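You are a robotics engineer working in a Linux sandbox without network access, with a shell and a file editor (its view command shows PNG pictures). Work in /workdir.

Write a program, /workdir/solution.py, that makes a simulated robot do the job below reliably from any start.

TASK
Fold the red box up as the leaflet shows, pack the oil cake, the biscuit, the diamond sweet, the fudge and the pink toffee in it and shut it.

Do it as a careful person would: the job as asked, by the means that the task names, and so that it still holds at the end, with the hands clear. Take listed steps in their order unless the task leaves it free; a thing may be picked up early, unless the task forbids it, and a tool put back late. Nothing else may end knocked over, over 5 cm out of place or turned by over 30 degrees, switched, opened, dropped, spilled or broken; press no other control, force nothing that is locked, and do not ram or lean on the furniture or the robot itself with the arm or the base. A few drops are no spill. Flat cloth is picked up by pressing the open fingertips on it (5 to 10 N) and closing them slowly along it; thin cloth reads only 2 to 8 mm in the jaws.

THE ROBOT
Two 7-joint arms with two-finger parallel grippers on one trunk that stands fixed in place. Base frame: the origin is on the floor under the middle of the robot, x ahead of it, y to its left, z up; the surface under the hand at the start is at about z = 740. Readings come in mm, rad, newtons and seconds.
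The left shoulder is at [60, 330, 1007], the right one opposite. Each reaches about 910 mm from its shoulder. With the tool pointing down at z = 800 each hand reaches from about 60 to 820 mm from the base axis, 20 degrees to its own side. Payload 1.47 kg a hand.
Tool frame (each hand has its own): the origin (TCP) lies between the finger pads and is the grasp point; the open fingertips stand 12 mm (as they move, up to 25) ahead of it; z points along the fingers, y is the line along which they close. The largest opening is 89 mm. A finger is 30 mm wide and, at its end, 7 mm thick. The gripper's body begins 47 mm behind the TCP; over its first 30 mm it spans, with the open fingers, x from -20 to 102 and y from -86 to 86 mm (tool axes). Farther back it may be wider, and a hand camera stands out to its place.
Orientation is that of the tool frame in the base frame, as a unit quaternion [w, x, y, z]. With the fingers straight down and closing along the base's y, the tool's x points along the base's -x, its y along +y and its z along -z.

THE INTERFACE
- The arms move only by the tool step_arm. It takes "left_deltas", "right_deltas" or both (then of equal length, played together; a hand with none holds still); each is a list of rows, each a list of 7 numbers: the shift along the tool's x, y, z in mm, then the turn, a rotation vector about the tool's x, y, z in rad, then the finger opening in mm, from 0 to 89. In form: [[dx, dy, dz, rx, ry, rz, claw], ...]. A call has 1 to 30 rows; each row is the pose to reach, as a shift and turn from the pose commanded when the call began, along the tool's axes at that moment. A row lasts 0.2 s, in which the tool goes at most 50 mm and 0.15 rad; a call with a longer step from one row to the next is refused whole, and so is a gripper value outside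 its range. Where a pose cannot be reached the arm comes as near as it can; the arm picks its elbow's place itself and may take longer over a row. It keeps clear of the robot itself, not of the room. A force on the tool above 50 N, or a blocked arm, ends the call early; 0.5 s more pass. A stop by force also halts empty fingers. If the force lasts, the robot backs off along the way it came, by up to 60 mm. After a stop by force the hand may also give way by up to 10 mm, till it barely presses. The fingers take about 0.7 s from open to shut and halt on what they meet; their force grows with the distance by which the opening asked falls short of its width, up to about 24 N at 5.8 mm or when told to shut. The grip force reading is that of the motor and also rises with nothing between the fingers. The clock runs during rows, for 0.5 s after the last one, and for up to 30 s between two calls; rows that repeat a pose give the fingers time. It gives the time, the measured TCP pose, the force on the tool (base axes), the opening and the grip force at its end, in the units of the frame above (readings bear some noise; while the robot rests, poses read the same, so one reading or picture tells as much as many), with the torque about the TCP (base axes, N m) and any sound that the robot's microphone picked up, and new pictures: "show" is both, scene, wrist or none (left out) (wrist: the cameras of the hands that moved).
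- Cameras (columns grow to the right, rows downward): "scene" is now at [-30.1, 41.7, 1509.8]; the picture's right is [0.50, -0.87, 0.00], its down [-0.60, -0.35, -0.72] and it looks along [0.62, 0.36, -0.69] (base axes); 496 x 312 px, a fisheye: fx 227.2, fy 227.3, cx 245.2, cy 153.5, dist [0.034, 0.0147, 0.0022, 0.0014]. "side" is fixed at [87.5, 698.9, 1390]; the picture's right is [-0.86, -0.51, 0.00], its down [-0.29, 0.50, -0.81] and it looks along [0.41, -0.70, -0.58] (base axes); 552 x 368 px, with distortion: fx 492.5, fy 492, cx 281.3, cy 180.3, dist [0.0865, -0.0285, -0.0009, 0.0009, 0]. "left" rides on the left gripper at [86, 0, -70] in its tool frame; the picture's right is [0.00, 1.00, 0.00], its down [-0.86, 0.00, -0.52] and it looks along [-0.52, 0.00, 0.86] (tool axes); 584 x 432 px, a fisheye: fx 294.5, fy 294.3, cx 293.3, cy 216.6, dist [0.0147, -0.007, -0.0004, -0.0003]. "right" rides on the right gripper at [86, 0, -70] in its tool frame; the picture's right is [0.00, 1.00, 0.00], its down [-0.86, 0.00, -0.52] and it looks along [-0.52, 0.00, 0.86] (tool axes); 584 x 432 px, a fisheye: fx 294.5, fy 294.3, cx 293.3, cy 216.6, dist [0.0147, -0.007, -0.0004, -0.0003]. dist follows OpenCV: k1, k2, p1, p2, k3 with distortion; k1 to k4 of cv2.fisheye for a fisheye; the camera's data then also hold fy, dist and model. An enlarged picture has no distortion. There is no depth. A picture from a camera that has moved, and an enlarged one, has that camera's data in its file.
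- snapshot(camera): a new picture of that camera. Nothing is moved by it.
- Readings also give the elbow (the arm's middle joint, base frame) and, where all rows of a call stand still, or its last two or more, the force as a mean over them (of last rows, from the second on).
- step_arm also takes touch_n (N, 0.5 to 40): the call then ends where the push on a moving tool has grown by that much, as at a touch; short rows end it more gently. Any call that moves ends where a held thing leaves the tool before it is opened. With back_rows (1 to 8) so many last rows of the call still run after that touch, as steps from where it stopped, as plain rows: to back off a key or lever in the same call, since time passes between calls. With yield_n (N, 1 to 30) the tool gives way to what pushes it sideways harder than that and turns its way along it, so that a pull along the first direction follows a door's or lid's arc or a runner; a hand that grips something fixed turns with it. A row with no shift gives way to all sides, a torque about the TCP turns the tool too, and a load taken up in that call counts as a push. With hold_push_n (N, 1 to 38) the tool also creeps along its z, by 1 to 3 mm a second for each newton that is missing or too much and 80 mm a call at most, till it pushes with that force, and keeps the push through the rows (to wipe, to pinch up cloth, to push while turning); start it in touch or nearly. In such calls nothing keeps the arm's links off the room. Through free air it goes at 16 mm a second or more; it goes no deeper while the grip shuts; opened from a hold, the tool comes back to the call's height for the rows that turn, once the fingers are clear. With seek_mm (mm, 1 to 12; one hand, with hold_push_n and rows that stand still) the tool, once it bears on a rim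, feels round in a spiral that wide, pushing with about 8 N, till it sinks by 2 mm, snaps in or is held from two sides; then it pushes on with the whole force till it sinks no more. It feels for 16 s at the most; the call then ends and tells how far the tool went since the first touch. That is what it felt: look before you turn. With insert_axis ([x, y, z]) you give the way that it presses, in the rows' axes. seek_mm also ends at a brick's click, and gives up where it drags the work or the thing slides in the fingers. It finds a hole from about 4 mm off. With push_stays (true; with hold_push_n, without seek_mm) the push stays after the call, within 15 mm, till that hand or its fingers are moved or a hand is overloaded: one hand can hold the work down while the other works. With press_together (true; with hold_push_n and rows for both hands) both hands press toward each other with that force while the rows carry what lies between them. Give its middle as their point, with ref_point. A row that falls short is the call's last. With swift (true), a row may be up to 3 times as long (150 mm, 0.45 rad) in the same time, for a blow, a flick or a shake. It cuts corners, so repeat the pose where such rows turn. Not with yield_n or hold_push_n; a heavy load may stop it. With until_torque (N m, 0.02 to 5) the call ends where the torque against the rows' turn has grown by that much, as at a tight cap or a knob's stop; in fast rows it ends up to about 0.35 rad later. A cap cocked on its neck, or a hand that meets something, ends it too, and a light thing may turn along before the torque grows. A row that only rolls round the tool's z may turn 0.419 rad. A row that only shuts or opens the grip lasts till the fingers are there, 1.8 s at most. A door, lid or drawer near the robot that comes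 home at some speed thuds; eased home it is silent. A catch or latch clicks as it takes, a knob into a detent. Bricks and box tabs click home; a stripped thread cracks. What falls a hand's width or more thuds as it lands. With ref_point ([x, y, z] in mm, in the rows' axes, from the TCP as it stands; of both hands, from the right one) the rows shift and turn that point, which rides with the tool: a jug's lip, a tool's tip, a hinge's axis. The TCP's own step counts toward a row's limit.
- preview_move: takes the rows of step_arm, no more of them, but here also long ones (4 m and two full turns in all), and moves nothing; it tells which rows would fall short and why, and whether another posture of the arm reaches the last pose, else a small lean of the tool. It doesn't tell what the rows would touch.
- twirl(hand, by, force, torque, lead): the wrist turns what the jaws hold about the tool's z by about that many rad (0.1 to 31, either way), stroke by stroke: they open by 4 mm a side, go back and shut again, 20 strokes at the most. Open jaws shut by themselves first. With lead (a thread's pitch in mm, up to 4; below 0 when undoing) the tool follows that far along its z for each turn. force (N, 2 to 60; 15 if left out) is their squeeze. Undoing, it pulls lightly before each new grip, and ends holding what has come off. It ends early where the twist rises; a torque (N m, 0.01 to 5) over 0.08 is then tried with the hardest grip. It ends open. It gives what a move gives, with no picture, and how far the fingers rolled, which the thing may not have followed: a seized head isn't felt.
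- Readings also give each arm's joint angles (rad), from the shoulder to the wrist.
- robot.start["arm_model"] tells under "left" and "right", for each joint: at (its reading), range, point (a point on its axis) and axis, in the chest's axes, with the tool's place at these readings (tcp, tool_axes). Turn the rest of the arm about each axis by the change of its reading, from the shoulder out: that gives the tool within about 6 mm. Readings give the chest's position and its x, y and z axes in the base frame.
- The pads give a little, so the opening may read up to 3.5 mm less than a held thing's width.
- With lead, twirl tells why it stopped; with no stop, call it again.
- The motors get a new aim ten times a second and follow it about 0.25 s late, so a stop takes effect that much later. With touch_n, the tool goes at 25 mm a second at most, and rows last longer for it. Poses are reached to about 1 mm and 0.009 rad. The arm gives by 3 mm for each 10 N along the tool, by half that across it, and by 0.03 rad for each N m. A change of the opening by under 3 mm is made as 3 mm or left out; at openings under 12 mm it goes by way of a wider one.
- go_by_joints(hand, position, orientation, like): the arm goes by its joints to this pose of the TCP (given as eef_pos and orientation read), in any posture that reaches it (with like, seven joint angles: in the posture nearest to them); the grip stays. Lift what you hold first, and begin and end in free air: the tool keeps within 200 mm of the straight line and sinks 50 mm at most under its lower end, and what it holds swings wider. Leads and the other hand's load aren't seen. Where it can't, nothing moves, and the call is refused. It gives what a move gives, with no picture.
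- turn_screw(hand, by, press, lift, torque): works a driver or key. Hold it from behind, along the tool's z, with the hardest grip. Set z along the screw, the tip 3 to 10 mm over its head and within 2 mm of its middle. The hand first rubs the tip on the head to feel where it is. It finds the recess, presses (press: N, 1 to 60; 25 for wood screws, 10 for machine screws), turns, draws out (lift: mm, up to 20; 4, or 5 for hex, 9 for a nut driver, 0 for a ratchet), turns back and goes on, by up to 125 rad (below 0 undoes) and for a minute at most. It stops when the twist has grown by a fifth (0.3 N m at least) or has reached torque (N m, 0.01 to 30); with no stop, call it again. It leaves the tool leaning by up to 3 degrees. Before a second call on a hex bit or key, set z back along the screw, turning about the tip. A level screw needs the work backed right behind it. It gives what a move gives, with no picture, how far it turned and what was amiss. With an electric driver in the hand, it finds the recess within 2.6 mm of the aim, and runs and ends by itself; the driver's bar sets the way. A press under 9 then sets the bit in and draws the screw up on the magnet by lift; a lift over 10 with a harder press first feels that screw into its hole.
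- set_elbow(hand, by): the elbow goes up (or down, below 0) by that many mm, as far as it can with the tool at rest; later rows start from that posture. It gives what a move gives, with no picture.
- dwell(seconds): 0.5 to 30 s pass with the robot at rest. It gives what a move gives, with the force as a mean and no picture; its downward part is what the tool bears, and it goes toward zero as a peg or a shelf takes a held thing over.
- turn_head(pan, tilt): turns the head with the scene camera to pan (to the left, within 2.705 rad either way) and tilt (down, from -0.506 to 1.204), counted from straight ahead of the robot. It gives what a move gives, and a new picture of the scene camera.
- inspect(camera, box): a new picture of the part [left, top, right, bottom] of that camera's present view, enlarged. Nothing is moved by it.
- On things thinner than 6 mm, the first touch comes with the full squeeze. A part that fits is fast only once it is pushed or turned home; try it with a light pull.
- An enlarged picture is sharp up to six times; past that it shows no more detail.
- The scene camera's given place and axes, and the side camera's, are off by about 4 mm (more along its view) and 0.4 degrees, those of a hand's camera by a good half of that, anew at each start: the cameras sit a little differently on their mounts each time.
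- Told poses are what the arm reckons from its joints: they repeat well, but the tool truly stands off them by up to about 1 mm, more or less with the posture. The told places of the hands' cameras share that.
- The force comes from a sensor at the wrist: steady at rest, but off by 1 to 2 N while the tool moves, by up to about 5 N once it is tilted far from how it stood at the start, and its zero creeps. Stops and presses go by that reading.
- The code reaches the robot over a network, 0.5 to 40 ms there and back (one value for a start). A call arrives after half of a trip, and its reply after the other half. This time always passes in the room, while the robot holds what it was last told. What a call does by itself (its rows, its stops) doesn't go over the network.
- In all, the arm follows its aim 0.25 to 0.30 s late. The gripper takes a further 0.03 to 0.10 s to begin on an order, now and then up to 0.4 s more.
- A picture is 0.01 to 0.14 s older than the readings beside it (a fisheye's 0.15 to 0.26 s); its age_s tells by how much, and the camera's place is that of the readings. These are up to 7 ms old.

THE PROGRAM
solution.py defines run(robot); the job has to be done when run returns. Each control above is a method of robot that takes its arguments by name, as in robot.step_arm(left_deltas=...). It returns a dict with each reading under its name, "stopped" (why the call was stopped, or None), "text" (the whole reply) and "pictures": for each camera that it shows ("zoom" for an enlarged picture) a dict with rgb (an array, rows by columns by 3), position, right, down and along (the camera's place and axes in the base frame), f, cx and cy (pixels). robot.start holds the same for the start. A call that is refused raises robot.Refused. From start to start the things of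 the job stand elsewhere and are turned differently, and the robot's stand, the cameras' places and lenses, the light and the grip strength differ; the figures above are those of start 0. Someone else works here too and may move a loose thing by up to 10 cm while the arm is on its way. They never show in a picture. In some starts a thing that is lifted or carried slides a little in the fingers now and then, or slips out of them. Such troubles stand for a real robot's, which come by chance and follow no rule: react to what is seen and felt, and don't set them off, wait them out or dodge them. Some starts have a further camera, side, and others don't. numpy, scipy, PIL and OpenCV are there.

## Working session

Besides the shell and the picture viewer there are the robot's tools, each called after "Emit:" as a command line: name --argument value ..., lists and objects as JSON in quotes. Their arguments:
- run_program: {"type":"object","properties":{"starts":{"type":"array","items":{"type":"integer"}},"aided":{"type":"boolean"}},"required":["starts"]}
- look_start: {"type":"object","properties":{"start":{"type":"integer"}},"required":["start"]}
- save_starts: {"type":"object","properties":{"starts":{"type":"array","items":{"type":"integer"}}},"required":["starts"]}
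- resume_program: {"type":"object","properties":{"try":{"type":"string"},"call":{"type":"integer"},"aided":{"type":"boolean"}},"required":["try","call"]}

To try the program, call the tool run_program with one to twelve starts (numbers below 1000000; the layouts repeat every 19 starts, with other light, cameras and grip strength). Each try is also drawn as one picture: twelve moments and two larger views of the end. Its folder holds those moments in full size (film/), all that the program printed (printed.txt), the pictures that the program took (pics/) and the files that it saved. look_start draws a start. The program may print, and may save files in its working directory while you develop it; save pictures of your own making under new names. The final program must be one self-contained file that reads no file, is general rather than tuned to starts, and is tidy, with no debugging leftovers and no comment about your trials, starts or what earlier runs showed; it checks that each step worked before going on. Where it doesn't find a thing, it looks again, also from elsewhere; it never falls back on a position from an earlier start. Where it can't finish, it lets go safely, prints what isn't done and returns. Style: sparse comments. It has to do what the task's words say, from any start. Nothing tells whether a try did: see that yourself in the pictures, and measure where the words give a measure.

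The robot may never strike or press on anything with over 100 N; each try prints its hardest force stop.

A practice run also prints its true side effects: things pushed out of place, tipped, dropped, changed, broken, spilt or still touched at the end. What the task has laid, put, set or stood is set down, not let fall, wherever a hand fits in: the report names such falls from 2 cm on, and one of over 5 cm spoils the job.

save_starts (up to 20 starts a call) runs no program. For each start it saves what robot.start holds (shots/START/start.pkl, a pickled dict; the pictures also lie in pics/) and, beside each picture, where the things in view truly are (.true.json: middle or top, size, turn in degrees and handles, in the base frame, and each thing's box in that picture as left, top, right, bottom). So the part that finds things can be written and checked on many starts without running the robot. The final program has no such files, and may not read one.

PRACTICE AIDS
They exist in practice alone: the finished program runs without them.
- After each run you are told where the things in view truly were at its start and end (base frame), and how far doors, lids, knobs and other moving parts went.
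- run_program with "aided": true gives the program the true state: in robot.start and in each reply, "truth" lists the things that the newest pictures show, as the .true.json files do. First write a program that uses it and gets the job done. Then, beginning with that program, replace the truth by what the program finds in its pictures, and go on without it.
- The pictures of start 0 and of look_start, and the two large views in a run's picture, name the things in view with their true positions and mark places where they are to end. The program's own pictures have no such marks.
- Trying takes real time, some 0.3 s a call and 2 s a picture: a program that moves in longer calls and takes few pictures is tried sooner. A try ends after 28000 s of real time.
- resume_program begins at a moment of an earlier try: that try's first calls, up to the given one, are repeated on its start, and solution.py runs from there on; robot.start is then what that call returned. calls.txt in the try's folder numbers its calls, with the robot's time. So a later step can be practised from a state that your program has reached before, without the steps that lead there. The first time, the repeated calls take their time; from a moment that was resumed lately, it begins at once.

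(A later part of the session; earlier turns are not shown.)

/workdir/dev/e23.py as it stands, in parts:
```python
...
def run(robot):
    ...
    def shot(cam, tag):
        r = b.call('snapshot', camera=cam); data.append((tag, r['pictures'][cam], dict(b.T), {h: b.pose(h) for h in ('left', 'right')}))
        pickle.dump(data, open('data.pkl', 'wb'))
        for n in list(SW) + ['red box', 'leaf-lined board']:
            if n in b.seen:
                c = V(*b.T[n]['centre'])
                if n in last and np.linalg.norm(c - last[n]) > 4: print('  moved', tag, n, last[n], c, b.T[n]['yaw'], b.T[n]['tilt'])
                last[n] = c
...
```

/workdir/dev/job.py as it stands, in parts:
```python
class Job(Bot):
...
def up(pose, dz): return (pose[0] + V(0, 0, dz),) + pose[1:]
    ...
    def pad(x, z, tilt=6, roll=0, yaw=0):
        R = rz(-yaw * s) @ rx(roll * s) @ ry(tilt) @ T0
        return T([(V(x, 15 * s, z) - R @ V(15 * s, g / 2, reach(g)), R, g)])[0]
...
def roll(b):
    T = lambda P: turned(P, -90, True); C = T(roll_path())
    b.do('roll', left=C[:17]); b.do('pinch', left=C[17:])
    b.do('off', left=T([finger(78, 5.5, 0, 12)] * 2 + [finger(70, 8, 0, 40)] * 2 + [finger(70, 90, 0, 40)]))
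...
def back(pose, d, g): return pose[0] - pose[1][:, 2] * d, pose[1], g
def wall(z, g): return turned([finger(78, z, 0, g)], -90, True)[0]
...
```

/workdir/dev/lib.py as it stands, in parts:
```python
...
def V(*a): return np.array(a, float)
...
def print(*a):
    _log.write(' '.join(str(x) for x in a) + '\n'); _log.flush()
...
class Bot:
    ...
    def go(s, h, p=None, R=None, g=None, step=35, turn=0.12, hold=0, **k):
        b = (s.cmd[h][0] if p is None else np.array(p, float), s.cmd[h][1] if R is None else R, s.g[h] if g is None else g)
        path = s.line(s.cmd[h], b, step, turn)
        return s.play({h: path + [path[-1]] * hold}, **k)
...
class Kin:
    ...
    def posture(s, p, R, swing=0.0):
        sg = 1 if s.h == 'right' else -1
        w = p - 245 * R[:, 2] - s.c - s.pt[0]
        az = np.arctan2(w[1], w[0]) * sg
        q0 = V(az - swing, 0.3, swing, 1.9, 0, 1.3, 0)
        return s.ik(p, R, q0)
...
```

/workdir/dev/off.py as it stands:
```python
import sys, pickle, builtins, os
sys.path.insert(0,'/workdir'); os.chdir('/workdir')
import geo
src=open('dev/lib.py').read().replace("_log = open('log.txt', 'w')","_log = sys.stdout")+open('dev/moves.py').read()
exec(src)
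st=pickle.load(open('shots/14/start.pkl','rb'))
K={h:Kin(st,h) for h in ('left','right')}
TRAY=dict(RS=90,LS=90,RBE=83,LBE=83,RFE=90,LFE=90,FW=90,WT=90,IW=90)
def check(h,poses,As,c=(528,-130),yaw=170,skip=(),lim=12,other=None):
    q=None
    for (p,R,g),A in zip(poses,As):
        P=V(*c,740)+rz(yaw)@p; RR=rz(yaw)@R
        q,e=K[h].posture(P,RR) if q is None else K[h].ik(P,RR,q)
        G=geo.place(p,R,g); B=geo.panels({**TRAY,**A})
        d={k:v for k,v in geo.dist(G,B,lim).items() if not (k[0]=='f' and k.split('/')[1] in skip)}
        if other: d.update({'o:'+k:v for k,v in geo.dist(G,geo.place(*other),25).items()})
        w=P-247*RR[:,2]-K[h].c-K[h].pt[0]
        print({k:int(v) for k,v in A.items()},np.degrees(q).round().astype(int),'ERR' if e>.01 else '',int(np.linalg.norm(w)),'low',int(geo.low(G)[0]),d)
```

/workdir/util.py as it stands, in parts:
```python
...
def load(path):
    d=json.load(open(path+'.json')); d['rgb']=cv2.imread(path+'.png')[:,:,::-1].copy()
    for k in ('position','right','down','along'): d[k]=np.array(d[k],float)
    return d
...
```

```bash
cd /workdir; cat > src/1_model.py <<'E'
"""Folds the red mailer box, packs the five sweets in it and shuts it.

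Box frame: origin on the table under the middle of the box's floor, +y toward the lid, z up.
A place is (x, y, yaw) on the table, a pose is (position, rotation, finger opening).
Lengths are in mm, angles in degrees.
"""
import re
from contextlib import contextmanager

import cv2
import numpy as np
from scipy.ndimage import distance_transform_edt, map_coordinates
from scipy.optimize import least_squares
from scipy.spatial.transform import Rotation

TABLE = 740.0
DOWN = np.diag([-1.0, 1.0, -1.0])
ACROSS = np.array([[0, 1, 0], [1, 0, 0], [0, 0, -1.0]])
SHOULDERS = {'left': np.array([60, 330, 1007.0]), 'right': np.array([60, -330, 1007.0])}
WRIST = 247


class Unfinished(Exception):
    pass


def vec(*values):
    return np.array(values, float)


def spin(rotvec):
    return Rotation.from_rotvec(np.radians(rotvec)).as_matrix()


def rx(a):
    return spin([a, 0, 0])


def ry(a):
    return spin([0, a, 0])


def rz(a):
    return spin([0, 0, a])


def cos_sin(a):
    return np.cos(np.radians(a)), np.sin(np.radians(a))


def bearing(v):
    return np.degrees(np.arctan2(v[1], v[0]))


def wrap(a, middle=0.0, period=360):
    return (a - middle + period / 2) % period - period / 2 + middle


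def placed(points, place):
    return points @ rz(place[2]).T + vec(place[0], place[1], TABLE)


def unplaced(points, place):
    return (points - vec(place[0], place[1], TABLE)) @ rz(place[2])


# ---------------------------------------------------------------- the card

def mirrored(half):
    return half + [(-x, y) for x, y in half[::-1]]


def card_panels():
    """Per panel: its parent, a point on its crease, the axis of its fold, its outline in the flat blank."""
    panels = {
        'floor': (None, (0, -83), (1, 0), mirrored([(81.5, -81.5), (81.5, 81.5)])),
        'back': ('floor', (0, 81.5), (1, 0), mirrored([(81.5, 81.5), (81.5, 131.5)])),
        'lid': ('back', (0, 131.5), (1, 0), mirrored([(77, 131.5), (77, 285)])),
        'tuck': ('lid', (0, 285), (1, 0), mirrored([(71.5, 285), (60.5, 326.5)])),
        'front': ('floor', (0, -81.5), (-1, 0), mirrored([(81.5, -131.2), (81.5, -81.5)])),
        'top': ('front', (0, -131.2), (-1, 0), mirrored([(78, -138), (78, -131.2)])),
        'inner': ('top', (0, -138), (-1, 0),
                  mirrored([(29, -185), (31, -187.5), (59, -187.5), (61, -185), (75, -185), (78, -138)])),
    }
    side = [(81.5, -78.5), (131, -78.5), (131, 78.5), (81.5, 78.5)]
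    wing = [(77, 137.5), (93, 145.5), (106.5, 161.5), (118.5, 184), (118.5, 262), (77, 278)]
    ear = [(85.5, 78), (129.2, 78), (129.2, 115), (120, 136.4), (85.5, 136.4)]
    for s in (1, -1):
        panels['side', s] = ('floor', (81.5 * s, 0), (0, -s), [(s * x, y) for x, y in side][::s])
        panels['wing', s] = ('lid', (77 * s, 0), (0, -s), [(s * x, y) for x, y in wing][::s])
        for e in (1, -1):
            panels['ear', s, e] = (('side', s), (0, 78 * e), (e, 0), [(s * x, e * y) for x, y in ear][::s * e])
    return panels


PANELS = card_panels()


def frame(name, folds):
    """Rotation and shift that take a panel from the flat blank to where the folds put it."""
    if name is None:
        return np.eye(3), np.zeros(3)
    parent, point, axis, _ = PANELS[name]
    rot, shift = frame(parent, folds)
    if not folds.get(name):
        return rot, shift
    point, turn = vec(*point, 1.5), spin(vec(*axis, 0) * folds[name])
    return rot @ turn, rot @ (point - turn @ point) + shift


def folded(name, points, folds):
    rot, shift = frame(name, folds)
    return points @ rot.T + shift


def lifted(outline, height):
    return np.insert(np.array(outline, float), 2, height, 1)


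def card_shapes(folds):
    return [folded(name, lifted(panel[3], 3), folds) for name, panel in PANELS.items()]


def rim(outline, gap):
    """Points along an anticlockwise outline, with their outward normals."""
    points, normals = [], []
    for a, b in zip(np.array(outline, float), np.roll(outline, -1, 0)):
        length = np.linalg.norm(b - a)
        n = max(1, round(length / gap))
        points += [a + (b - a) * (i + 0.5) / n for i in range(n)]
        normals += [vec(b[1] - a[1], a[0] - b[0]) / length] * n
    return np.array(points), np.array(normals)


RIMS = {name: rim(panel[3], 7) for name, panel in PANELS.items()}


E
cat > src/2_vision.py <<'E'
# ---------------------------------------------------------------- pictures

def remounted(pic, mount):
    """The picture, with its camera shifted and turned along the camera's own axes."""
    axes = np.array([pic['right'], pic['down'], pic['along']])
    return {**pic, 'eye': pic['position'] + mount[:3] @ axes, 'axes': spin(mount[3:]).T @ axes}


def project(pic, points):
    q = (points - pic['eye']) @ pic['axes'].T
    r = np.hypot(q[..., 0], q[..., 1]) + 1e-9
    t = np.minimum(np.arctan2(r, q[..., 2]), 1.6)
    t = t * (1 + sum(k * t ** (2 * i + 2) for i, k in enumerate(pic['dist'])))
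    return q[..., :2] * (t / r)[..., None] * vec(pic['f'], pic['fy']) + vec(pic['cx'], pic['cy'])


def sample(image, pixels, outside=0):
    pixels = np.float32(pixels)
    return cv2.remap(np.float32(image), pixels[..., 0], pixels[..., 1], cv2.INTER_LINEAR, borderValue=outside)


class TopView:
    """A picture as it falls on a level plane; rows run along y, columns along x."""

    def __init__(self, pic, middle, half, cell, height=0):
        self.eye, self.cell, self.height = pic['eye'], cell, height
        steps = np.arange(-half, half + cell, cell)
        self.cells = np.stack(np.meshgrid(steps + middle[0], steps + middle[1]), -1)
        self.rgb = sample(pic['rgb'], project(pic, np.insert(self.cells, 2, TABLE + height, 2)))

    def cover(self, shapes, place, corner=None, size=None):
        """Mask of the cells that convex shapes at this place hide."""
        mask = np.zeros(size or self.cells.shape[:2], np.float32)
        corner = self.cells[0, 0] if corner is None else corner
        for shape in shapes:
            rays = placed(shape, place) - self.eye
            flat = self.eye[:2] + rays[:, :2] * (TABLE + self.height - self.eye[2]) / rays[:, 2:]
            cv2.fillConvexPoly(mask, cv2.convexHull(np.int32((flat - corner) / self.cell * 8)), 1, shift=3)
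        return mask

    def match(self, votes, shapes, near, radius, yaws):
        """The place at which the shapes cover the best votes, and their mean vote there."""
        half = round(radius / self.cell)
        votes = np.pad(np.float32(votes), half)
        best = (None, -np.inf)
        for yaw in yaws:
            mask = self.cover(shapes, (*near[:2], yaw), near[:2] - half * self.cell, (2 * half + 1,) * 2)
            _, score, _, (u, v) = cv2.minMaxLoc(cv2.matchTemplate(votes, mask / mask.sum(), cv2.TM_CCORR))
            if score > best[1]:
                best = (vec(*self.cells[v, u], yaw), score)
        return best


def is_red(rgb):
    r, g, b = np.moveaxis(np.float32(rgb), -1, 0)
    return (r > 1.9 * g + 4) & (r > 1.9 * b) & (g < 1.4 * b + 8) & (r > 25)


def card_votes(rgb):
    return np.where(is_red(rgb), 1.0, -1.0 * (rgb[..., 1] > 60))


def match_card(pic, folds, near):
    view = TopView(pic, near, 600, 5)
    place, score = view.match(card_votes(view.rgb), card_shapes(folds), near, 350, range(20, 380, 3))
    return place if score > 0.3 else None


def card_mask(pic, place, folds):
    mask = np.zeros(pic['rgb'].shape[:2], np.float32)
    for name, (points, _) in RIMS.items():
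        for face in (0, 3):
            pixels = project(pic, placed(folded(name, lifted(points, face), folds), place))
            cv2.fillPoly(mask, [np.int32(pixels * 8)], 1, shift=3)
    return mask


def guess_folds(pics, place, folds, options):
    """Of the angles that each fold may have, the one that explains the red best; the expected one in doubt."""
    votes, folds = [card_votes(pic['rgb']) for pic in pics], dict(folds)

    def agreement(trial):
        return sum((card_mask(pic, place, trial) * vote).sum() for pic, vote in zip(pics, votes))

    for name, angles in options.items():
        scores = [agreement({**folds, name: a}) for a in angles]
        if max(scores) > agreement(folds) + 80 * len(pics):
            folds[name] = angles[np.argmax(scores)]
    return folds


def silhouette(pic, place, folds):
    """Per panel, the points of its outline that stand out against the background, their pixels and normals."""
    mask, found = card_mask(pic, place, folds), {}
    for name, (points, normals) in RIMS.items():
        def pixels(flat, face):
            return project(pic, placed(folded(name, lifted(flat, face), folds), place))
        at = pixels(points, 3)
        out = (pixels(points + normals[:, ::-1] * vec(-1, 1), 3) - at)[:, ::-1] * vec(-1, 1)
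        out *= np.sign((out * (pixels(points + normals, 3) - at)).sum(1, keepdims=True) + 1e-9)
        out /= np.linalg.norm(out, axis=1, keepdims=True)
        rot, shift = frame(name, folds)
        face = 3.0 * ((unplaced(pic['eye'], place) - shift) @ rot[:, 2] > 1.5)
        at = pixels(points, face)
        clear = sample(mask, at[:, None] + out[:, None] * vec(4, 7, 10)[:, None], 1).max(1) < 0.5
        if clear.any():
            found[name] = lifted(points, face)[clear], at[clear], out[clear]
    return found


def find_edges(pic, at, out, span):
    """How far along each normal the red card gives way to something lighter; nan where it doesn't."""
    steps = np.arange(-span - 3, span + 3.1, 0.5)
    rgb = sample(pic['rgb'], at[:, None] + out[:, None] * steps[:, None])
    tint = rgb[..., 0] - rgb[..., 1]
    inner, outer = rgb[:, :-12], rgb[:, 12:]
    valid = is_red(inner) & ~is_red(outer) & (outer[..., 1] > 1.4 * inner[..., 1])
    drop = (tint[:, 4:-8] - tint[:, 8:-4]) * valid
    rows, best = np.arange(len(at))[:, None], drop.argmax(1)
    near = best[:, None] + np.arange(12)
    slope = np.maximum(tint[rows, near] - tint[rows, near + 1], 0) ** 2 + 1e-6
    return np.where(drop.max(1) > 8, (slope * (steps[near] + 0.25)).sum(1) / slope.sum(1), np.nan)


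def fit_card(pics, place, folds, loose=(), calibrate=False):
    """Fits the card's place, the loose folds and, if asked, the camera's mount to the card's edges.

    Also gives the share of the expected silhouette that was found where it belongs.
    """
    def unpack(x):
        views = [remounted(pic, x[-6:]) for pic in pics] if calibrate else pics
        return views, x[:3], {**folds, **dict(zip(loose, x[3:]))}

    def misses(x):
        views, where, angles = unpack(x)
        errors = []
        for i, parts, target, out in seen:
            points = np.vstack([folded(name, part[0], angles) for name, part in parts.items()])
            errors.append(((project(views[i], placed(points, where)) - target) * out).sum(1))
        return np.concatenate(errors)

    first = x = np.r_[place, [folds.get(name, 0) for name in loose], np.zeros(6 * calibrate)]
    doubt = np.r_[30, 30, 10, [15] * len(loose), [2, 2, 3, 0.3, 0.3, 0.3] * calibrate]
    for span in (20, 10, 4, 3):
        views, where, angles = unpack(x)
        seen = []
        for i, pic in enumerate(views):
            parts = silhouette(pic, where, angles)
            if parts:
                at, out = (np.vstack([part[k] for part in parts.values()]) for k in (1, 2))
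                seen.append((i, parts, at + out * find_edges(pic, at, out, span)[:, None], out))
        if not seen:
            return place, folds, np.zeros(6), 0
        x = least_squares(lambda v: np.r_[np.nan_to_num(misses(v)), (v - first) / doubt], x,
                          loss='cauchy', f_scale=span / 4, x_scale=doubt, max_nfev=12).x
    return *unpack(x)[1:], x[-6:] if calibrate else np.zeros(6), np.mean(np.abs(misses(x)) < 2)


E
cat > src/3_plan.py <<'E'
# ---------------------------------------------------------------- where to work

BLANK = np.vstack([rim(panel[3], 25)[0] for panel in PANELS.values()])
TRAY = rim(PANELS['floor'][3], 25)[0]

# Ground that the card covers, ground that the hands sweep, and where the wrists have to go.
FOLDING = (BLANK, [(-30, -218), (0, -218), (30, -218), (-200, -70), (-200, 0), (-200, 70), (-165, 160), (-165, -160)],
           {'left': [(150, 0, 270), (207, -15, 240), (0, -55, 275), (-20, -85, 245), (0, -78, 320)],
            'right': [(-225, 0, 260), (100, 225, 275), (-100, 225, 275), (-20, 115, 245)]})
PACKING = (np.vstack([TRAY, TRAY + (0, 200)]), [(-70, -125), (0, -125), (70, -125), (-140, -80), (-140, 80), (-150, 250)],
           {'left': [(-25, 38, 300), (-49, -26, 300), (34, 36, 300)],
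            'right': [(150, 81, 430), (150, 430, 297), (-150, 430, 297), (0, 20, 320)]})


class Ground:
    """What stands around the flat blank, as the scene camera sees it."""

    def __init__(self, pic, place):
        self.view = view = TopView(pic, (600, -200), 600, 5)
        x, y = np.moveaxis(view.cells, -1, 0)
        card = cv2.dilate(view.cover(card_shapes({}), place), np.ones((7, 7))) > 0
        high, low = view.rgb.max(2), view.rgb.min(2)
        coloured = (high - low > 0.45 * high + 5) & ~card
        things = cv2.morphologyEx(np.uint8(coloured), cv2.MORPH_OPEN, np.ones((3, 3)))
        drawings = self.drawings(is_red(view.rgb) & ~card, (high > 80) & ~coloured)
        self.edge = self.near_edge(np.log(view.rgb[..., 1] + 10), ~card & (np.abs(y - place[1]) < 250))
        things[x < np.polyval(self.edge, y) + 15] = 0
        blocked = (things > 0) | (distance_transform_edt(drawings == 0) * view.cell < 55) & drawings.any()
        self.room = (distance_transform_edt(~blocked) - distance_transform_edt(blocked)) * view.cell

    @staticmethod
    def drawings(red, paper):
        """The hull of the leaflet's red drawings."""
        count, labels = cv2.connectedComponents(cv2.morphologyEx(np.uint8(red), cv2.MORPH_OPEN, np.ones((3, 3))))
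        hull = np.zeros(red.shape, np.uint8)
        for label in range(1, count):
            blob = np.uint8(labels == label)
            ring = cv2.dilate(blob, np.ones((9, 9))) > cv2.dilate(blob, np.ones((5, 5)))
            if blob.sum() > 20 and paper[ring].mean() > 0.35:
                hull |= blob
        if hull.any():
            cv2.fillConvexPoly(hull, cv2.convexHull(cv2.findNonZero(hull)), 1)
        return hull

    def near_edge(self, light, usable):
        """Slope and offset of the line x(y) at which the dark floor ends."""
        x, y = np.moveaxis(self.view.cells[:, 2:-2], -1, 0)
        rise = np.clip(light[:, 4:] - light[:, :-4], 0, 0.5) * (usable[:, 4:] & usable[:, :-4])
        lines = []
        for slope in np.linspace(-0.15, 0.15, 13):
            support, offsets = np.histogram(x - slope * y, np.arange(152.5, 400, 5), weights=rise)
            lines.append((support.max(), slope, offsets[support.argmax()] + 2.5))
        return max(lines)[1:]

    def overlap(self, points, places):
        """How deep the points reach into something at each of the places."""
        c, s = (v[:, None] for v in cos_sin(places[:, 2]))
        (x, y), corner = np.transpose(points), self.view.cells[0, 0]
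        at = [places[:, 1:2] + s * x + c * y - corner[1], places[:, :1] + c * x - s * y - corner[0]]
        return np.maximum(5 - map_coordinates(self.room, np.array(at) / self.view.cell, order=1, mode='nearest'), 0)

    def cost(self, work, places):
        card, hands, wrists = work
        total = self.overlap(card, places).max(1) ** 2 + 4 * self.overlap(hands, places).max(1) ** 2
        total += np.maximum(np.polyval(self.edge, places[:, 1]) + 150 - places[:, 0], 0) ** 2 / 4
        c, s = cos_sin(places[:, 2])
        for hand, points in wrists.items():
            for x, y, z in points:
                wrist = np.c_[places[:, 0] + c * x - s * y, places[:, 1] + s * x + c * y, 0 * c + TABLE + z]
                span = np.linalg.norm(wrist - SHOULDERS[hand], axis=1)
                total += np.maximum(span - 680, 0) ** 2 + np.maximum(260 - span, 0) ** 2 / 4
        return total + (((places - (450, -130, 180)) / (15, 25, 2)) ** 2).sum(1)

    def best(self, work):
        places = np.mgrid[360:540:10, -330:-40:8, 168:204:4].reshape(3, -1).T.astype(float)
        return places[self.cost(work, places).argmin()]

    def route(self, start, goal):
        """Places along which the blank slides from start to goal, bent around what is in the way."""
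        def bent(x):
            return np.vstack([start, x.reshape(-1, 3), goal])

        def strain(x):
            return np.r_[(np.diff(bent(x), axis=0) * (1, 1, 2)).ravel() / 2, self.overlap(BLANK, bent(x)[1:-1]).ravel()]

        return bent(least_squares(strain, np.linspace(start, goal, 10)[1:-1].ravel(), max_nfev=40).x)


E
cat > /tmp/p.py <<'E'
import pickle,os,time,sys,json; os.chdir('/workdir')
exec(open('src/1_model.py').read()+open('src/2_vision.py').read()+open('src/3_plan.py').read())
np.set_printoptions(suppress=True,precision=1,linewidth=200)
ims=[]
for s in range(19):
    st=pickle.load(open(f'shots/{s}/start.pkl','rb')); c=remounted(st['pictures']['scene'],np.zeros(6))
    t0=time.time(); p=match_card(c,{},vec(480,-150)); G=Ground(c,p); g=G.best(FOLDING); k=G.best(PACKING); R=G.route(p,g)
    print(s,p,np.array(G.edge),g,G.cost(FOLDING,g[None]),k,G.cost(PACKING,k[None]),G.overlap(BLANK,R).max(1),round(time.time()-t0,1))
    v=G.view; im=v.rgb.copy(); im[G.room<0]=im[G.room<0]*.5+(0,0,120)
    im=cv2.resize(np.uint8(im),None,fx=2,fy=2)
    px=lambda P:np.int32((P[...,:2]-v.cells[0,0])/2.5)
    for q in R[1:-1:2]:
        cv2.polylines(im,[cv2.convexHull(px(placed(lifted(BLANK,0),q)))],True,(255,255,0))
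    cv2.polylines(im,[cv2.convexHull(px(placed(lifted(BLANK,0),g)))],True,(0,255,0))
    for q in px(placed(lifted(FOLDING[1],0),g)): cv2.circle(im,tuple(map(int,q)),2,(0,255,0),-1)
    cv2.polylines(im,[cv2.convexHull(px(placed(lifted(TRAY,0),k)))],True,(0,255,255))
    cv2.polylines(im,[px(np.array([(np.polyval(G.edge,y),y) for y in (-700,300)]))],False,(255,0,255))
    im=np.ascontiguousarray(np.transpose(im,(1,0,2))[::-1,::-1])[80:-50,20:-40].copy(); cv2.putText(im,str(s),(3,16),0,.6,(0,255,0),2); ims.append(im[:,:,::-1])
ims.append(ims[0]*0)
cv2.imwrite('v/a.png',np.vstack([np.hstack(ims[i:i+4]) for i in range(0,20,4)]))
E
python3 /tmp/p.py
```

```text
0 [465. -95. 173.] [ -0.1 190. ] [410. -82. 184.] [14.8] [ 450. -130.  180.] [0.] [0. 0. 0. 0. 0. 0. 0. 0. 0. 0.] 0.4
1 [ 465. -105.  269.] [  0. 230.] [ 450. -130.  180.] [0.] [ 450. -130.  180.] [0.] [21.5  2.3  0.   0.   0.   0.   0.   0.   0.   0. ] 0.4
2 [ 545. -230.  194.] [  0. 200.] [ 430. -210.  180.] [12.] [ 450. -130.  180.] [0.] [0. 0. 0. 0. 0. 0. 0. 0. 0. 0.] 0.3
3 [ 385. -165.  224.] [  0. 165.] [ 440. -154.  180.] [1.4] [ 450. -130.  180.] [0.] [0. 0. 0. 0. 0. 0. 0. 0. 0. 0.] 0.3
4 [ 540. -225.  161.] [  0. 245.] [ 440. -186.  180.] [5.5] [ 450. -130.  180.] [0.] [0. 0. 0. 0. 0. 0. 0. 0. 0. 0.] 0.3
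5 [360. -40. 191.] [  0. 190.] [ 450. -130.  180.] [0.] [ 450. -130.  180.] [0.] [0. 0. 0. 0. 0. 0. 0. 0. 0. 0.] 0.3
6 [ 465. -115.  206.] [  0. 200.] [ 450. -130.  180.] [0.] [ 450. -130.  180.] [0.] [14.5  0.   0.   0.   0.   0.   0.   0.   0.   0. ] 0.3
7 [ 520. -290.  173.] [  0. 295.] [ 450. -258.  180.] [26.2] [ 450. -162.  180.] [1.6] [0. 0. 0. 0. 0. 0. 0. 0. 0. 0.] 0.3
8 [ 485. -195.  236.] [  0. 240.] [ 450. -130.  180.] [0.] [ 450. -130.  180.] [0.] [0. 0. 0. 0. 0. 0. 0. 0. 0. 0.] 0.3
9 [ 420. -110.  251.] [  0. 160.] [ 450. -170.  180.] [2.6] [ 450. -130.  180.] [0.] [0. 0. 0. 0. 0. 0. 0. 0. 0. 0.] 0.3
10 [455. -70. 236.] [  0. 175.] [ 450. -130.  180.] [0.] [ 450. -130.  180.] [0.] [0. 0. 0. 0. 0. 0. 0. 0. 0. 0.] 0.3
11 [430. -15. 245.] [  0. 230.] [ 450. -106.  180.] [0.9] [ 450. -130.  180.] [0.] [0. 0. 0. 0. 0. 0. 0. 0. 0. 0.] 0.4
12 [ 375. -165.  260.] [ -0. 230.] [ 450. -186.  180.] [5.] [ 450. -130.  180.] [0.] [0. 0. 0. 0. 0. 0. 0. 0. 0. 0.] 0.4
13 [410. -30. 263.] [ -0. 190.] [ 450. -130.  180.] [0.] [ 450. -130.  180.] [0.] [0. 0. 0. 0. 0. 0. 0. 0. 0. 0.] 0.3
14 [ 525. -135.  170.] [  0. 240.] [ 450. -130.  180.] [0.] [ 450. -130.  180.] [0.] [0. 0. 0. 0. 0. 0. 0. 0. 0. 0.] 0.3
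15 [ 515. -210.  167.] [  0. 235.] [ 440. -194.  180.] [7.] [ 450. -130.  180.] [0.] [0. 0. 0. 0. 0. 0. 0. 0. 0. 0.] 0.3
16 [ 585. -225.  197.] [  0. 260.] [ 450. -130.  180.] [0.] [ 450. -130.  180.] [0.] [0. 0. 0. 0. 0. 0. 0. 0. 0. 0.] 0.3
17 [ 390. -150.  275.] [  0. 170.] [ 460. -210.  180.] [10.7] [ 450. -130.  180.] [0.] [0.  0.  0.  0.  0.  0.  0.3 0.  0.  0. ] 0.4
18 [ 390. -150.  245.] [  0.1 200. ] [ 450. -130.  180.] [0.] [ 450. -130.  180.] [0.] [0. 0. 0. 0. 0. 0. 0. 0. 0. 0.] 0.4
```

View /workdir/v/a.png

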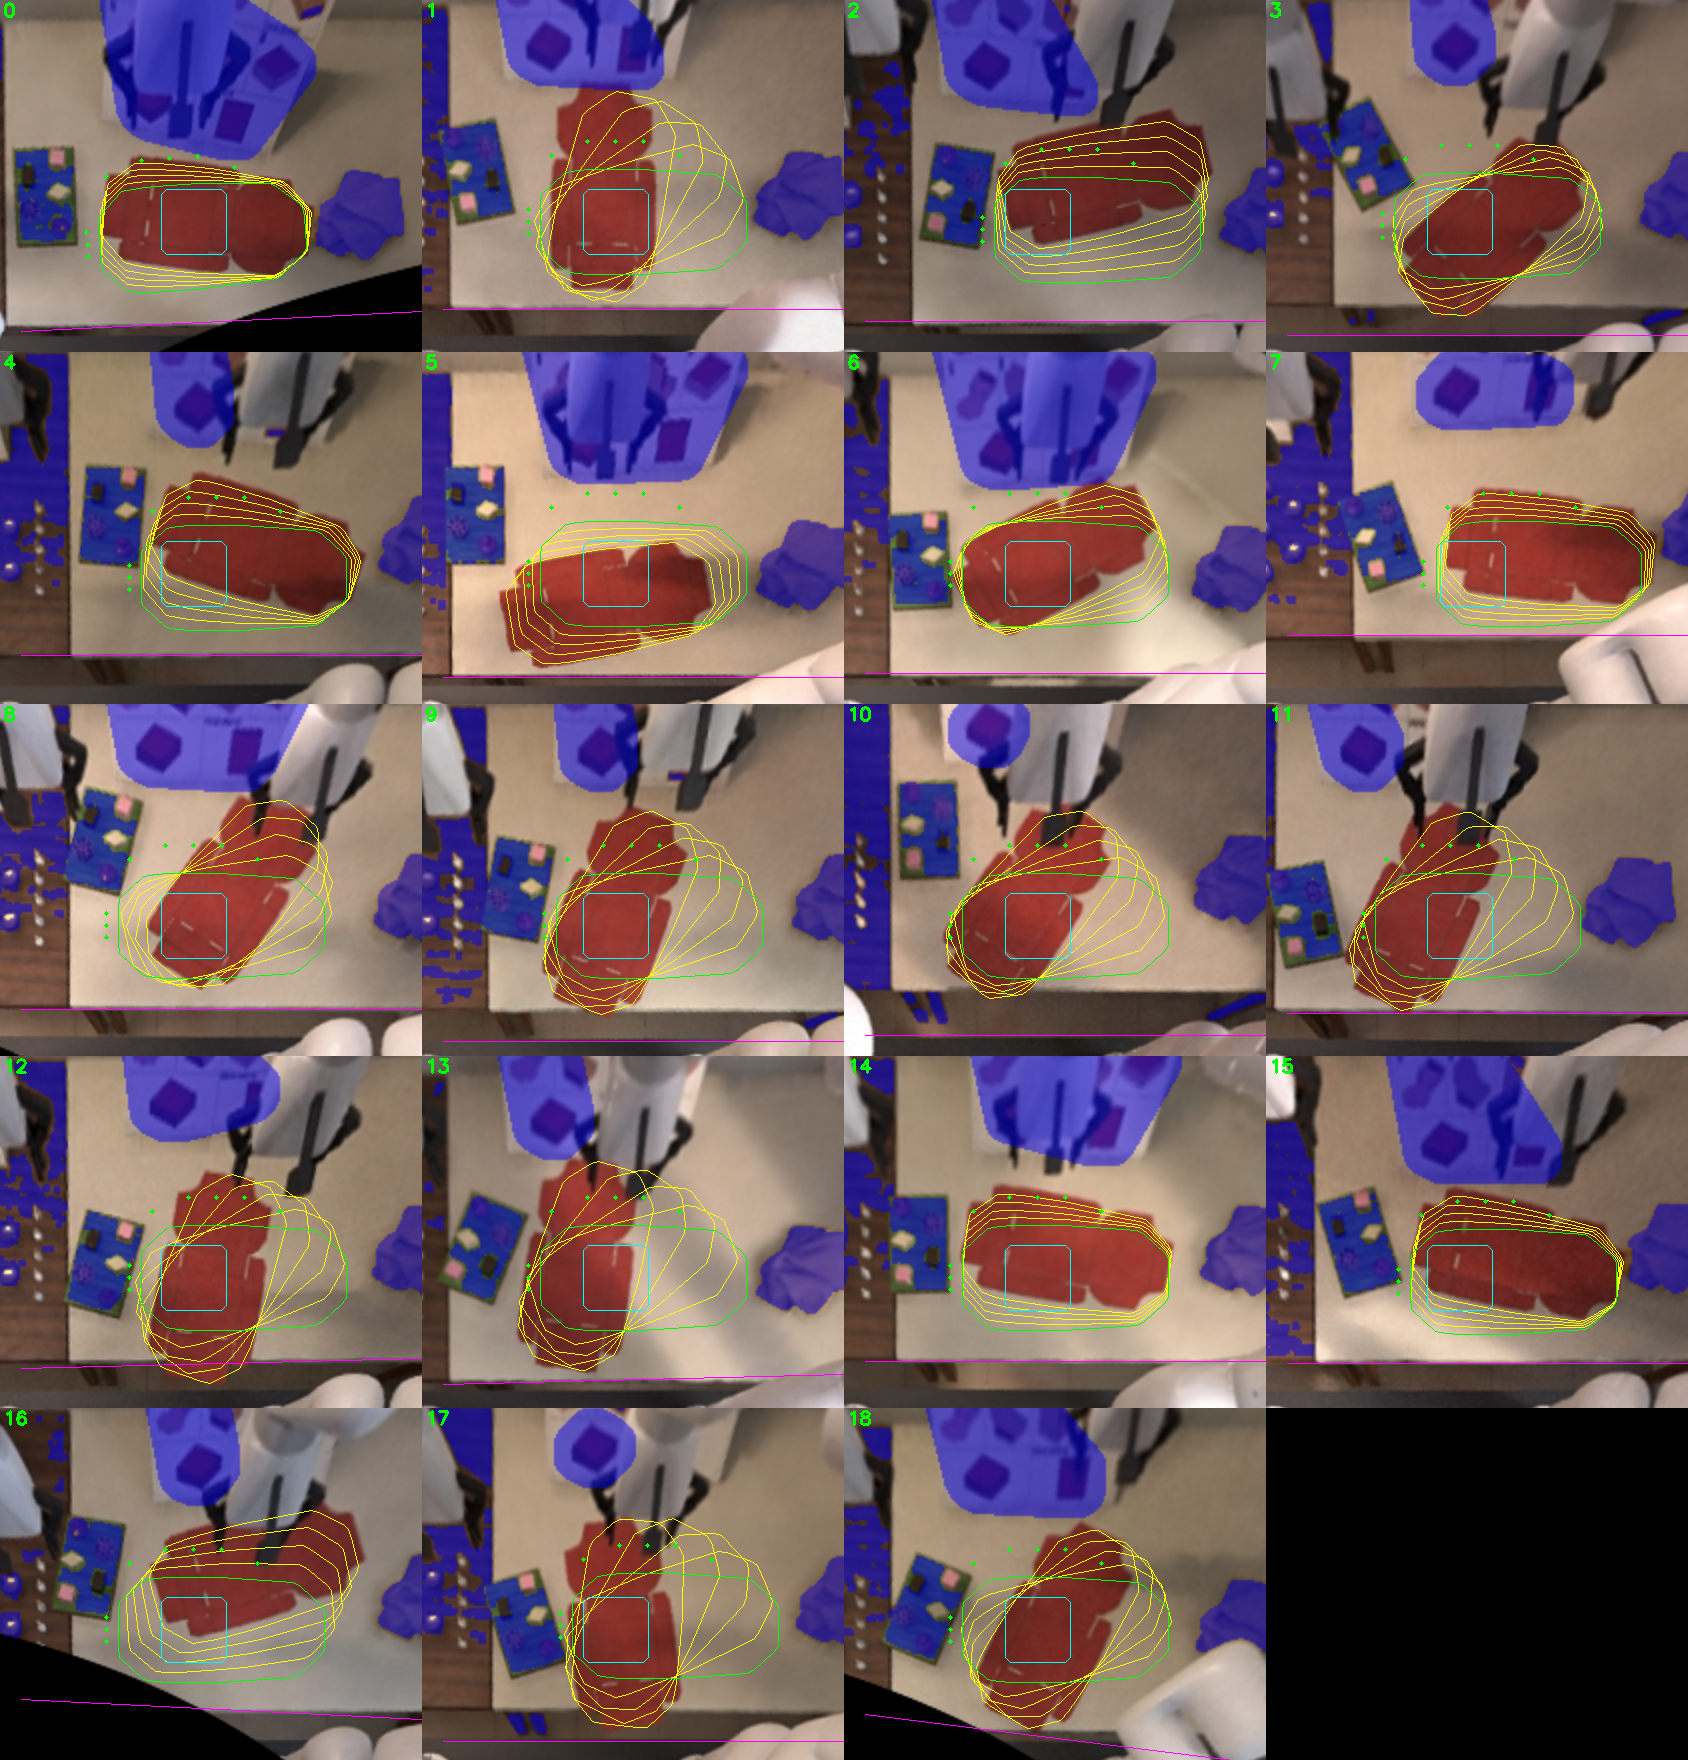

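```bash
cd /workdir; python3 - <<'E'
s=open('src/3_plan.py').read()
s=s.replace("self.near_edge(np.log(view.rgb[..., 1] + 10), ~card & (np.abs(y - place[1]) < 250))","self.near_edge(view.rgb[..., 1], ~card & (np.abs(y + 150) < 300))")
s=s.replace("np.clip(light[:, 4:] - light[:, :-4], 0, 0.5)","np.clip(light[:, 4:] - light[:, :-4], 0, 90)")
s=s.replace("things = cv2.morphologyEx(np.uint8(coloured), cv2.MORPH_OPEN, np.ones((3, 3)))","things = cv2.dilate(cv2.erode(np.uint8(coloured), np.ones((3, 3))), np.ones((5, 5)))")
open('src/3_plan.py','w').write(s)
E
python3 /tmp/p.py | cut -c1-110
cat > src/4_poses.py <<'E'
# ---------------------------------------------------------------- poses in the box frame

def reach(opening):
    """How far the fingertips stand ahead of the TCP."""
    return np.interp(opening, [0, 15, 30, 50, 70, 89], [24.7, 25.1, 25.0, 22.8, 18.8, 12.2])


def tip_at(point, rot, opening, x=0, y=0):
    """The pose that puts the point (x, y) of the fingertips' plane there."""
    return point - rot @ vec(x, y, reach(opening)), rot, opening


def raised(pose, height):
    return pose[0] + vec(0, 0, height), pose[1], pose[2]


def withdrawn(pose, distance):
    return pose[0] - pose[1][:, 2] * distance, pose[1], pose[2]


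def opened(pose, opening):
    return pose[0], pose[1], opening


def between(a, b, t):
    turn = Rotation.from_matrix(a[1].T @ b[1]).as_rotvec()
    return a[0] + (b[0] - a[0]) * t, a[1] @ Rotation.from_rotvec(turn * t).as_matrix(), b[2]


def at_wall(azimuth, poses):
    """Poses made for the wall at +x, carried over to the wall at this azimuth."""
    turn, flip = rz(azimuth), rz(180 if azimuth else 0)
    return [(turn @ position, turn @ rot @ flip, opening) for position, rot, opening in poses]


def finger(x, z, tilt, opening, pad=0, y=0, lean=0):
    """Fingers that close along x and lean toward +x; pad picks the outer (1) or the inner (-1) one."""
    return tip_at(vec(x, y, z), rx(-lean) @ ry(tilt) @ ACROSS, opening, y=pad * opening / 2)


def holder(end, x, y, opening, lean=25):
    """Fingertips' corners on the box's floor, the hand leaning toward the lid (1) or the front (-1)."""
    return tip_at(vec(x, y, 3), rz(90 - 90 * end) @ rx(-lean) @ ACROSS, opening, x=15)


def behind_wall(radius, angle, gap):
    c, s = cos_sin(angle)
    return 81.5 + radius * c + gap * s, 1.5 + radius * s - gap * c


def crease_path():
    """Under a side that stands a little open, then over with it far past upright, for it springs back."""
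    under = [(72, 24, 12), (68, 8, 15), (62, 5, 17), (55, 5, 17), (51, 6, 17), (48, 10, 17), (45, 15, 17),
             (40.5, 21, 17), (34.5, 26, 17), (27.5, 30, 18), (17.5, 33, 20)]
    path = [finger(81.5 + x, z, tilt, 0, y=-15) for x, z, tilt in under]
    for a in [*np.linspace(90, 149, 6), *[152] * 55]:
        gap = np.interp(a, (90, 105, 120, 135, 150), (4, 0, -2, -3, -4))
        path.append(finger(*behind_wall(38, a, gap), np.interp(a, (90, 140), (23, 36)), 0, y=-15))
    path += [finger(*behind_wall(40, a, 12), 30, 0, y=-15) for a in (125, 105, 85)]
    return path + [finger(115, 50, 20, 0), finger(125, 90, 10, 0)]


def ear_path(side, end):
    """One finger sweeps the ear inward, and the jaws pinch it against its side wall."""
    def at(x, y, z=19, opening=24):
        return finger(side * (81.5 + x), z, 0, opening, -side, end * (78 + y), end * 20)

    path = [at(41, 52, 91), at(41, 52, 66), at(41, 52, 40), at(41, 52), at(22, 57)]
    for a in np.arange(12.5, 126, 12.5):
        c, s = cos_sin(a)
        radius = np.interp(a, (0, 70, 100), (43, 44, 42))
        x = np.interp(a, (0, 60, 70, 100), (13, 8.3, 8, 1)) - radius * s + 1.5 * c
        path.append(at(x, radius * c + 1.5 * s + 14, 19, max(24, np.interp(a, (75, 110), (14, 4)) - x)))
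    path += [at(-29, -17, 19, 33), at(-26, -22, 19, 29)] + [at(-23, -24, 19, 26)] * 10
    return path + [at(-31, -14, 19, 36), at(-38, 2, 19, 46), at(-38, 20, 19, 56), at(-36, 32, 33, 56), at(-36, 36, 92, 56)]


def scoop_path(edge, z):
    """Drags the front flap's edge up, slips a corner of the finger under it and swings the flap up."""
    def pad(x, height, tilt, roll, yaw):
        return tip_at(vec(x, -15, height), rz(yaw) @ rx(-roll) @ ry(tilt) @ ACROSS, 40, -15, 20)

    x = edge - 3.6
    path = [pad(edge - 3.6 * t * t, z + 26 * t, 6 + 4 * t, 0, -4 * t) for t in (0.15, 0.4, 0.7, 1, 1, 1)]
    path += [pad(x, 24, 10 + 15 * t, 25 * t, -4) for t in (0.25, 0.5, 0.75, 1, 1, 1)]
    path += [pad(x + 6 * t * t, 24, 25, 25, -4 + 26 * t) for t in (0.25, 0.5, 0.75, 1, 1, 1)]
    for a in (18, 24, 29, 35, 35, 35, 40, 46, 51, 57, 62, 62, 62):
        c, s = cos_sin(a)
        path.append(pad(83.5 + 98.5 * c, 98.5 * s - 2, 25, 25, 22))
    return path, [pad(161, 90, 25, 20, 15), pad(196, 80, 25, 10, 5), pad(211, 60, 25, 0, 0)]


def roll_path():
    """Raises the front wall, rolls its inner half over the ears and pinches it home."""
    path = [finger(205, 30, 25, 0), finger(190, 16, 25, 0), finger(178, 16, 25, 0)]
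    for a, gap in ((26, 14), (38, 13), (50, 12), (64, 10), (78, 8), (90, 5), (100, 2)):
        path.append(finger(*behind_wall(88, a, gap), 25, 0))
    over = [(60, 82, 25, 25), (51, 74, 25, 50), (44, 64, 22, 62), (40, 54, 20, 58), (39, 47, 16, 50), (39, 41, 12, 47),
            (42, 33, 9, 42), (42, 33, 9, 42), (46, 26, 6, 38), (49, 15, 3, 35), (53, 7, 0, 30), (55, 5.5, 0, 28)]
    path += [finger(*waypoint, pad=-1) for waypoint in over]
    return path + [finger(73, 5.5, 0, 18)] + [finger(78, 5.5, 0, opening) for opening in (8, 0, 0)]


E
cat > src/5_arms.py <<'E'
# ---------------------------------------------------------------- the robot

class Arms:
    """Plays paths of poses in the base frame, and keeps track of what each hand was last told."""

    def __init__(self, robot):
        self.robot, self.reply = robot, robot.start
        self.aim = {hand: (*self.pose(hand), 89) for hand in SHOULDERS}
        self.mounts = {camera: np.zeros(6) for camera in ('scene', 'left', 'right')}

    def pose(self, hand):
        w, x, y, z = self.reply[hand + '_orientation']
        return vec(*self.reply[hand + '_eef_pos']), Rotation.from_quat([x, y, z, w]).as_matrix()

    def sync(self, hand):
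        self.aim[hand] = (*self.pose(hand), self.aim[hand][2])

    def force(self, hand):
        return vec(*self.reply.get(hand + '_mean force', self.reply[hand + '_force']))

    def width(self, hand):
        return self.reply[hand + '_gripper_width']

    def picture(self, camera):
        return remounted(self.robot.snapshot(camera=camera)['pictures'][camera], self.mounts[camera])

    def rows(self, paths, stride):
        rows, last = [], self.aim
        for i in range(max(map(len, paths.values()))):
            goal = {hand: path[min(i, len(path) - 1)] for hand, path in paths.items()}
            count = 1 + int(max(max(np.linalg.norm(pose[0] - last[hand][0]) / stride,
                                    Rotation.from_matrix(last[hand][1].T @ pose[1]).magnitude() / 0.14)
                                for hand, pose in goal.items()))
            rows += [{hand: between(last[hand], goal[hand], (k + 1) / count) for hand in goal} for k in range(count)]
            last = goal
        return rows

    def delta(self, hand, pose):
        position, rot, _ = self.aim[hand]
        return np.r_[rot.T @ (pose[0] - position), Rotation.from_matrix(rot.T @ pose[1]).as_rotvec(), pose[2]].tolist()

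    def play(self, paths, stride=45, **options):
        """Runs through the paths; tells whether a touch that was asked for ended them."""
        rows = self.rows(paths, stride)
        while rows:
            size = -(-len(rows) // -(-len(rows) // 30))
            deltas = {hand + '_deltas': [self.delta(hand, row[hand]) for row in rows[:size]] for hand in paths}
            self.reply = self.robot.step_arm(**deltas, **options)
            stop = self.reply['stopped']
            if not stop:
                self.aim.update(rows[size - 1])
                rows = rows[size:]
                continue
            number = re.search(r'in row (\d+)', stop)
            rows = rows[int(number.group(1)) - 1 if number else size - 1:]
            for hand in paths:
                self.aim[hand] = (*self.pose(hand), rows[0][hand][2])
            if 'as much as was asked' in stop:
                return True
            if 'left the tool' not in stop:
                raise Unfinished(f'a move was stopped ({stop})')
            rows = self.rows({hand: [row[hand] for row in rows] for hand in paths}, stride)
        return False

    def touch(self, hand, pose, force):
        """Feels its way toward the pose; tells whether it met something."""
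        start = self.aim[hand]
        if not self.play({hand: [pose]}, 3, touch_n=force):
            return False
        way = pose[0] - start[0]
        self.aim[hand] = between(start, pose, (self.pose(hand)[0] - start[0]) @ way / (way @ way))
        return True

    def swing(self, hand, pose):
        """Goes through free air by the joints, to a posture with the elbow up and the roll untangled."""
        position, rot, _ = pose
        sign = 1 if hand == 'right' else -1
        heading = bearing(position - WRIST * rot[:, 2] - SHOULDERS[hand])
        like = np.radians([sign * heading, 20, 0, 110, 0, 75, sign * wrap(heading - bearing(rot[:, 0]))])
        x, y, z, w = Rotation.from_matrix(rot).as_quat().tolist()
        self.reply = self.robot.go_by_joints(hand=hand, position=position.tolist(), orientation=[w, x, y, z], like=like.tolist())
        self.sync(hand)
        self.play({hand: [pose] * 2})


E
python3 - <<'E'
import os; os.chdir('/workdir')
exec(open('dev/off.py').read())
for h,P in (('left',V(450,50,940)),('right',V(450,-330,940))):
    for az in (0,90,-90,150):
        R=rz(az-180)@D; q,e=K[h].posture(P,R); hd=np.degrees(np.arctan2(*(P-K[h].c-K[h].pt[0])[1::-1]))
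        print(h,az,round(hd),np.degrees(q).round(),round(e,3))
E
```

```text
0 [465. -95. 173.] [ -0.1 190. ] [410. -82. 184.] [14.8] [ 450. -130.  180.] [0.] [0. 0. 0. 0. 0. 0. 0. 0. 0. 
1 [ 465. -105.  269.] [  0. 235.] [ 450. -130.  180.] [0.] [ 450. -130.  180.] [0.] [21.5  2.3  0.   0.   0.  
2 [ 545. -230.  194.] [  0. 190.] [ 430. -218.  180.] [14.2] [ 450. -138.  180.] [0.1] [0. 0. 0. 0. 0. 0. 0. 0
3 [ 385. -165.  224.] [  0. 235.] [ 440. -154.  180.] [1.4] [ 450. -130.  180.] [0.] [0. 0. 0. 0. 0. 0. 0. 0. 
4 [ 540. -225.  161.] [ -0. 240.] [ 440. -194.  180.] [7.] [ 450. -130.  180.] [0.] [0. 0. 0. 0. 0. 0. 0. 0. 0
5 [360. -40. 191.] [  0. 190.] [ 450. -130.  180.] [0.] [ 450. -130.  180.] [0.] [0. 0. 0. 0. 0. 0. 0. 0. 0. 0
6 [ 465. -115.  206.] [  0. 200.] [ 450. -138.  180.] [0.1] [ 450. -130.  180.] [0.] [14.5  0.   0.   0.   0. 
7 [ 520. -290.  173.] [  0. 290.] [ 450. -266.  180.] [29.6] [ 440. -162.  180.] [2.1] [0. 0. 0. 0. 0. 0. 0. 0
8 [ 485. -195.  236.] [  0. 240.] [ 450. -138.  180.] [0.1] [ 450. -130.  180.] [0.] [0. 0. 0. 0. 0. 0. 0. 0. 
9 [ 420. -110.  251.] [  0. 235.] [ 450. -178.  180.] [3.7] [ 450. -130.  180.] [0.] [0. 0. 0. 0. 0. 0. 0. 0. 
10 [455. -70. 236.] [  0. 290.] [ 450. -130.  180.] [0.] [ 450. -130.  180.] [0.] [0. 0. 0. 0. 0. 0. 0. 0. 0. 
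11 [430. -15. 245.] [  0. 230.] [450. -98. 180.] [1.6] [ 450. -130.  180.] [0.] [0. 0. 0. 0. 0. 0. 0. 0. 0. 0.
12 [ 375. -165.  260.] [  0. 240.] [ 450. -194.  180.] [6.6] [ 450. -130.  180.] [0.] [0. 0. 0. 0. 0. 0. 0. 0.
13 [410. -30. 263.] [  0. 190.] [ 450. -130.  180.] [0.] [ 450. -130.  180.] [0.] [0. 0. 0. 0. 0. 0. 0. 0. 0. 
14 [ 525. -135.  170.] [  0. 240.] [ 450. -130.  180.] [0.] [ 450. -130.  180.] [0.] [0. 0. 0. 0. 0. 0. 0. 0. 
15 [ 515. -210.  167.] [  0. 240.] [ 440. -202.  180.] [8.7] [ 450. -130.  180.] [0.] [0. 0. 0. 0. 0. 0. 0. 0.
16 [ 585. -225.  197.] [  0. 245.] [ 450. -130.  180.] [0.] [ 450. -130.  180.] [0.] [0. 0. 0. 0. 0. 0. 0. 0. 
17 [ 390. -150.  275.] [  0. 245.] [ 450. -218.  180.] [12.4] [ 450. -138.  180.] [0.1] [0.  0.  0.  0.  0.1 0
18 [ 390. -150.  245.] [  0. 190.] [ 450. -138.  180.] [0.1] [ 450. -130.  180.] [0.] [0. 0. 0. 0. 0. 0. 0. 0.
left 0 -36 [ 36.   4.   0. 117.   0.  59.  36.] 0.0
left 90 -36 [ 36.   4.  -0. 117.   0.  59. 126.] 0.0
left -90 -36 [ 36.   4.  -0. 117.   0.  59. -54.] 0.0
left 150 -36 [  36.    4.   -0.  117.    0.   59. -174.] 0.0
right 0 0 [  0. -13.   0. 136.   0.  58.   0.] 0.0
right 90 0 [  0. -13.   0. 136.   0.  58. -90.] 0.0
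right -90 0 [  0. -13.  -0. 136.   0.  58.  90.] 0.0
right 150 0 [   0.  -13.    0.  136.    0.   58. -150.] 0.0
```

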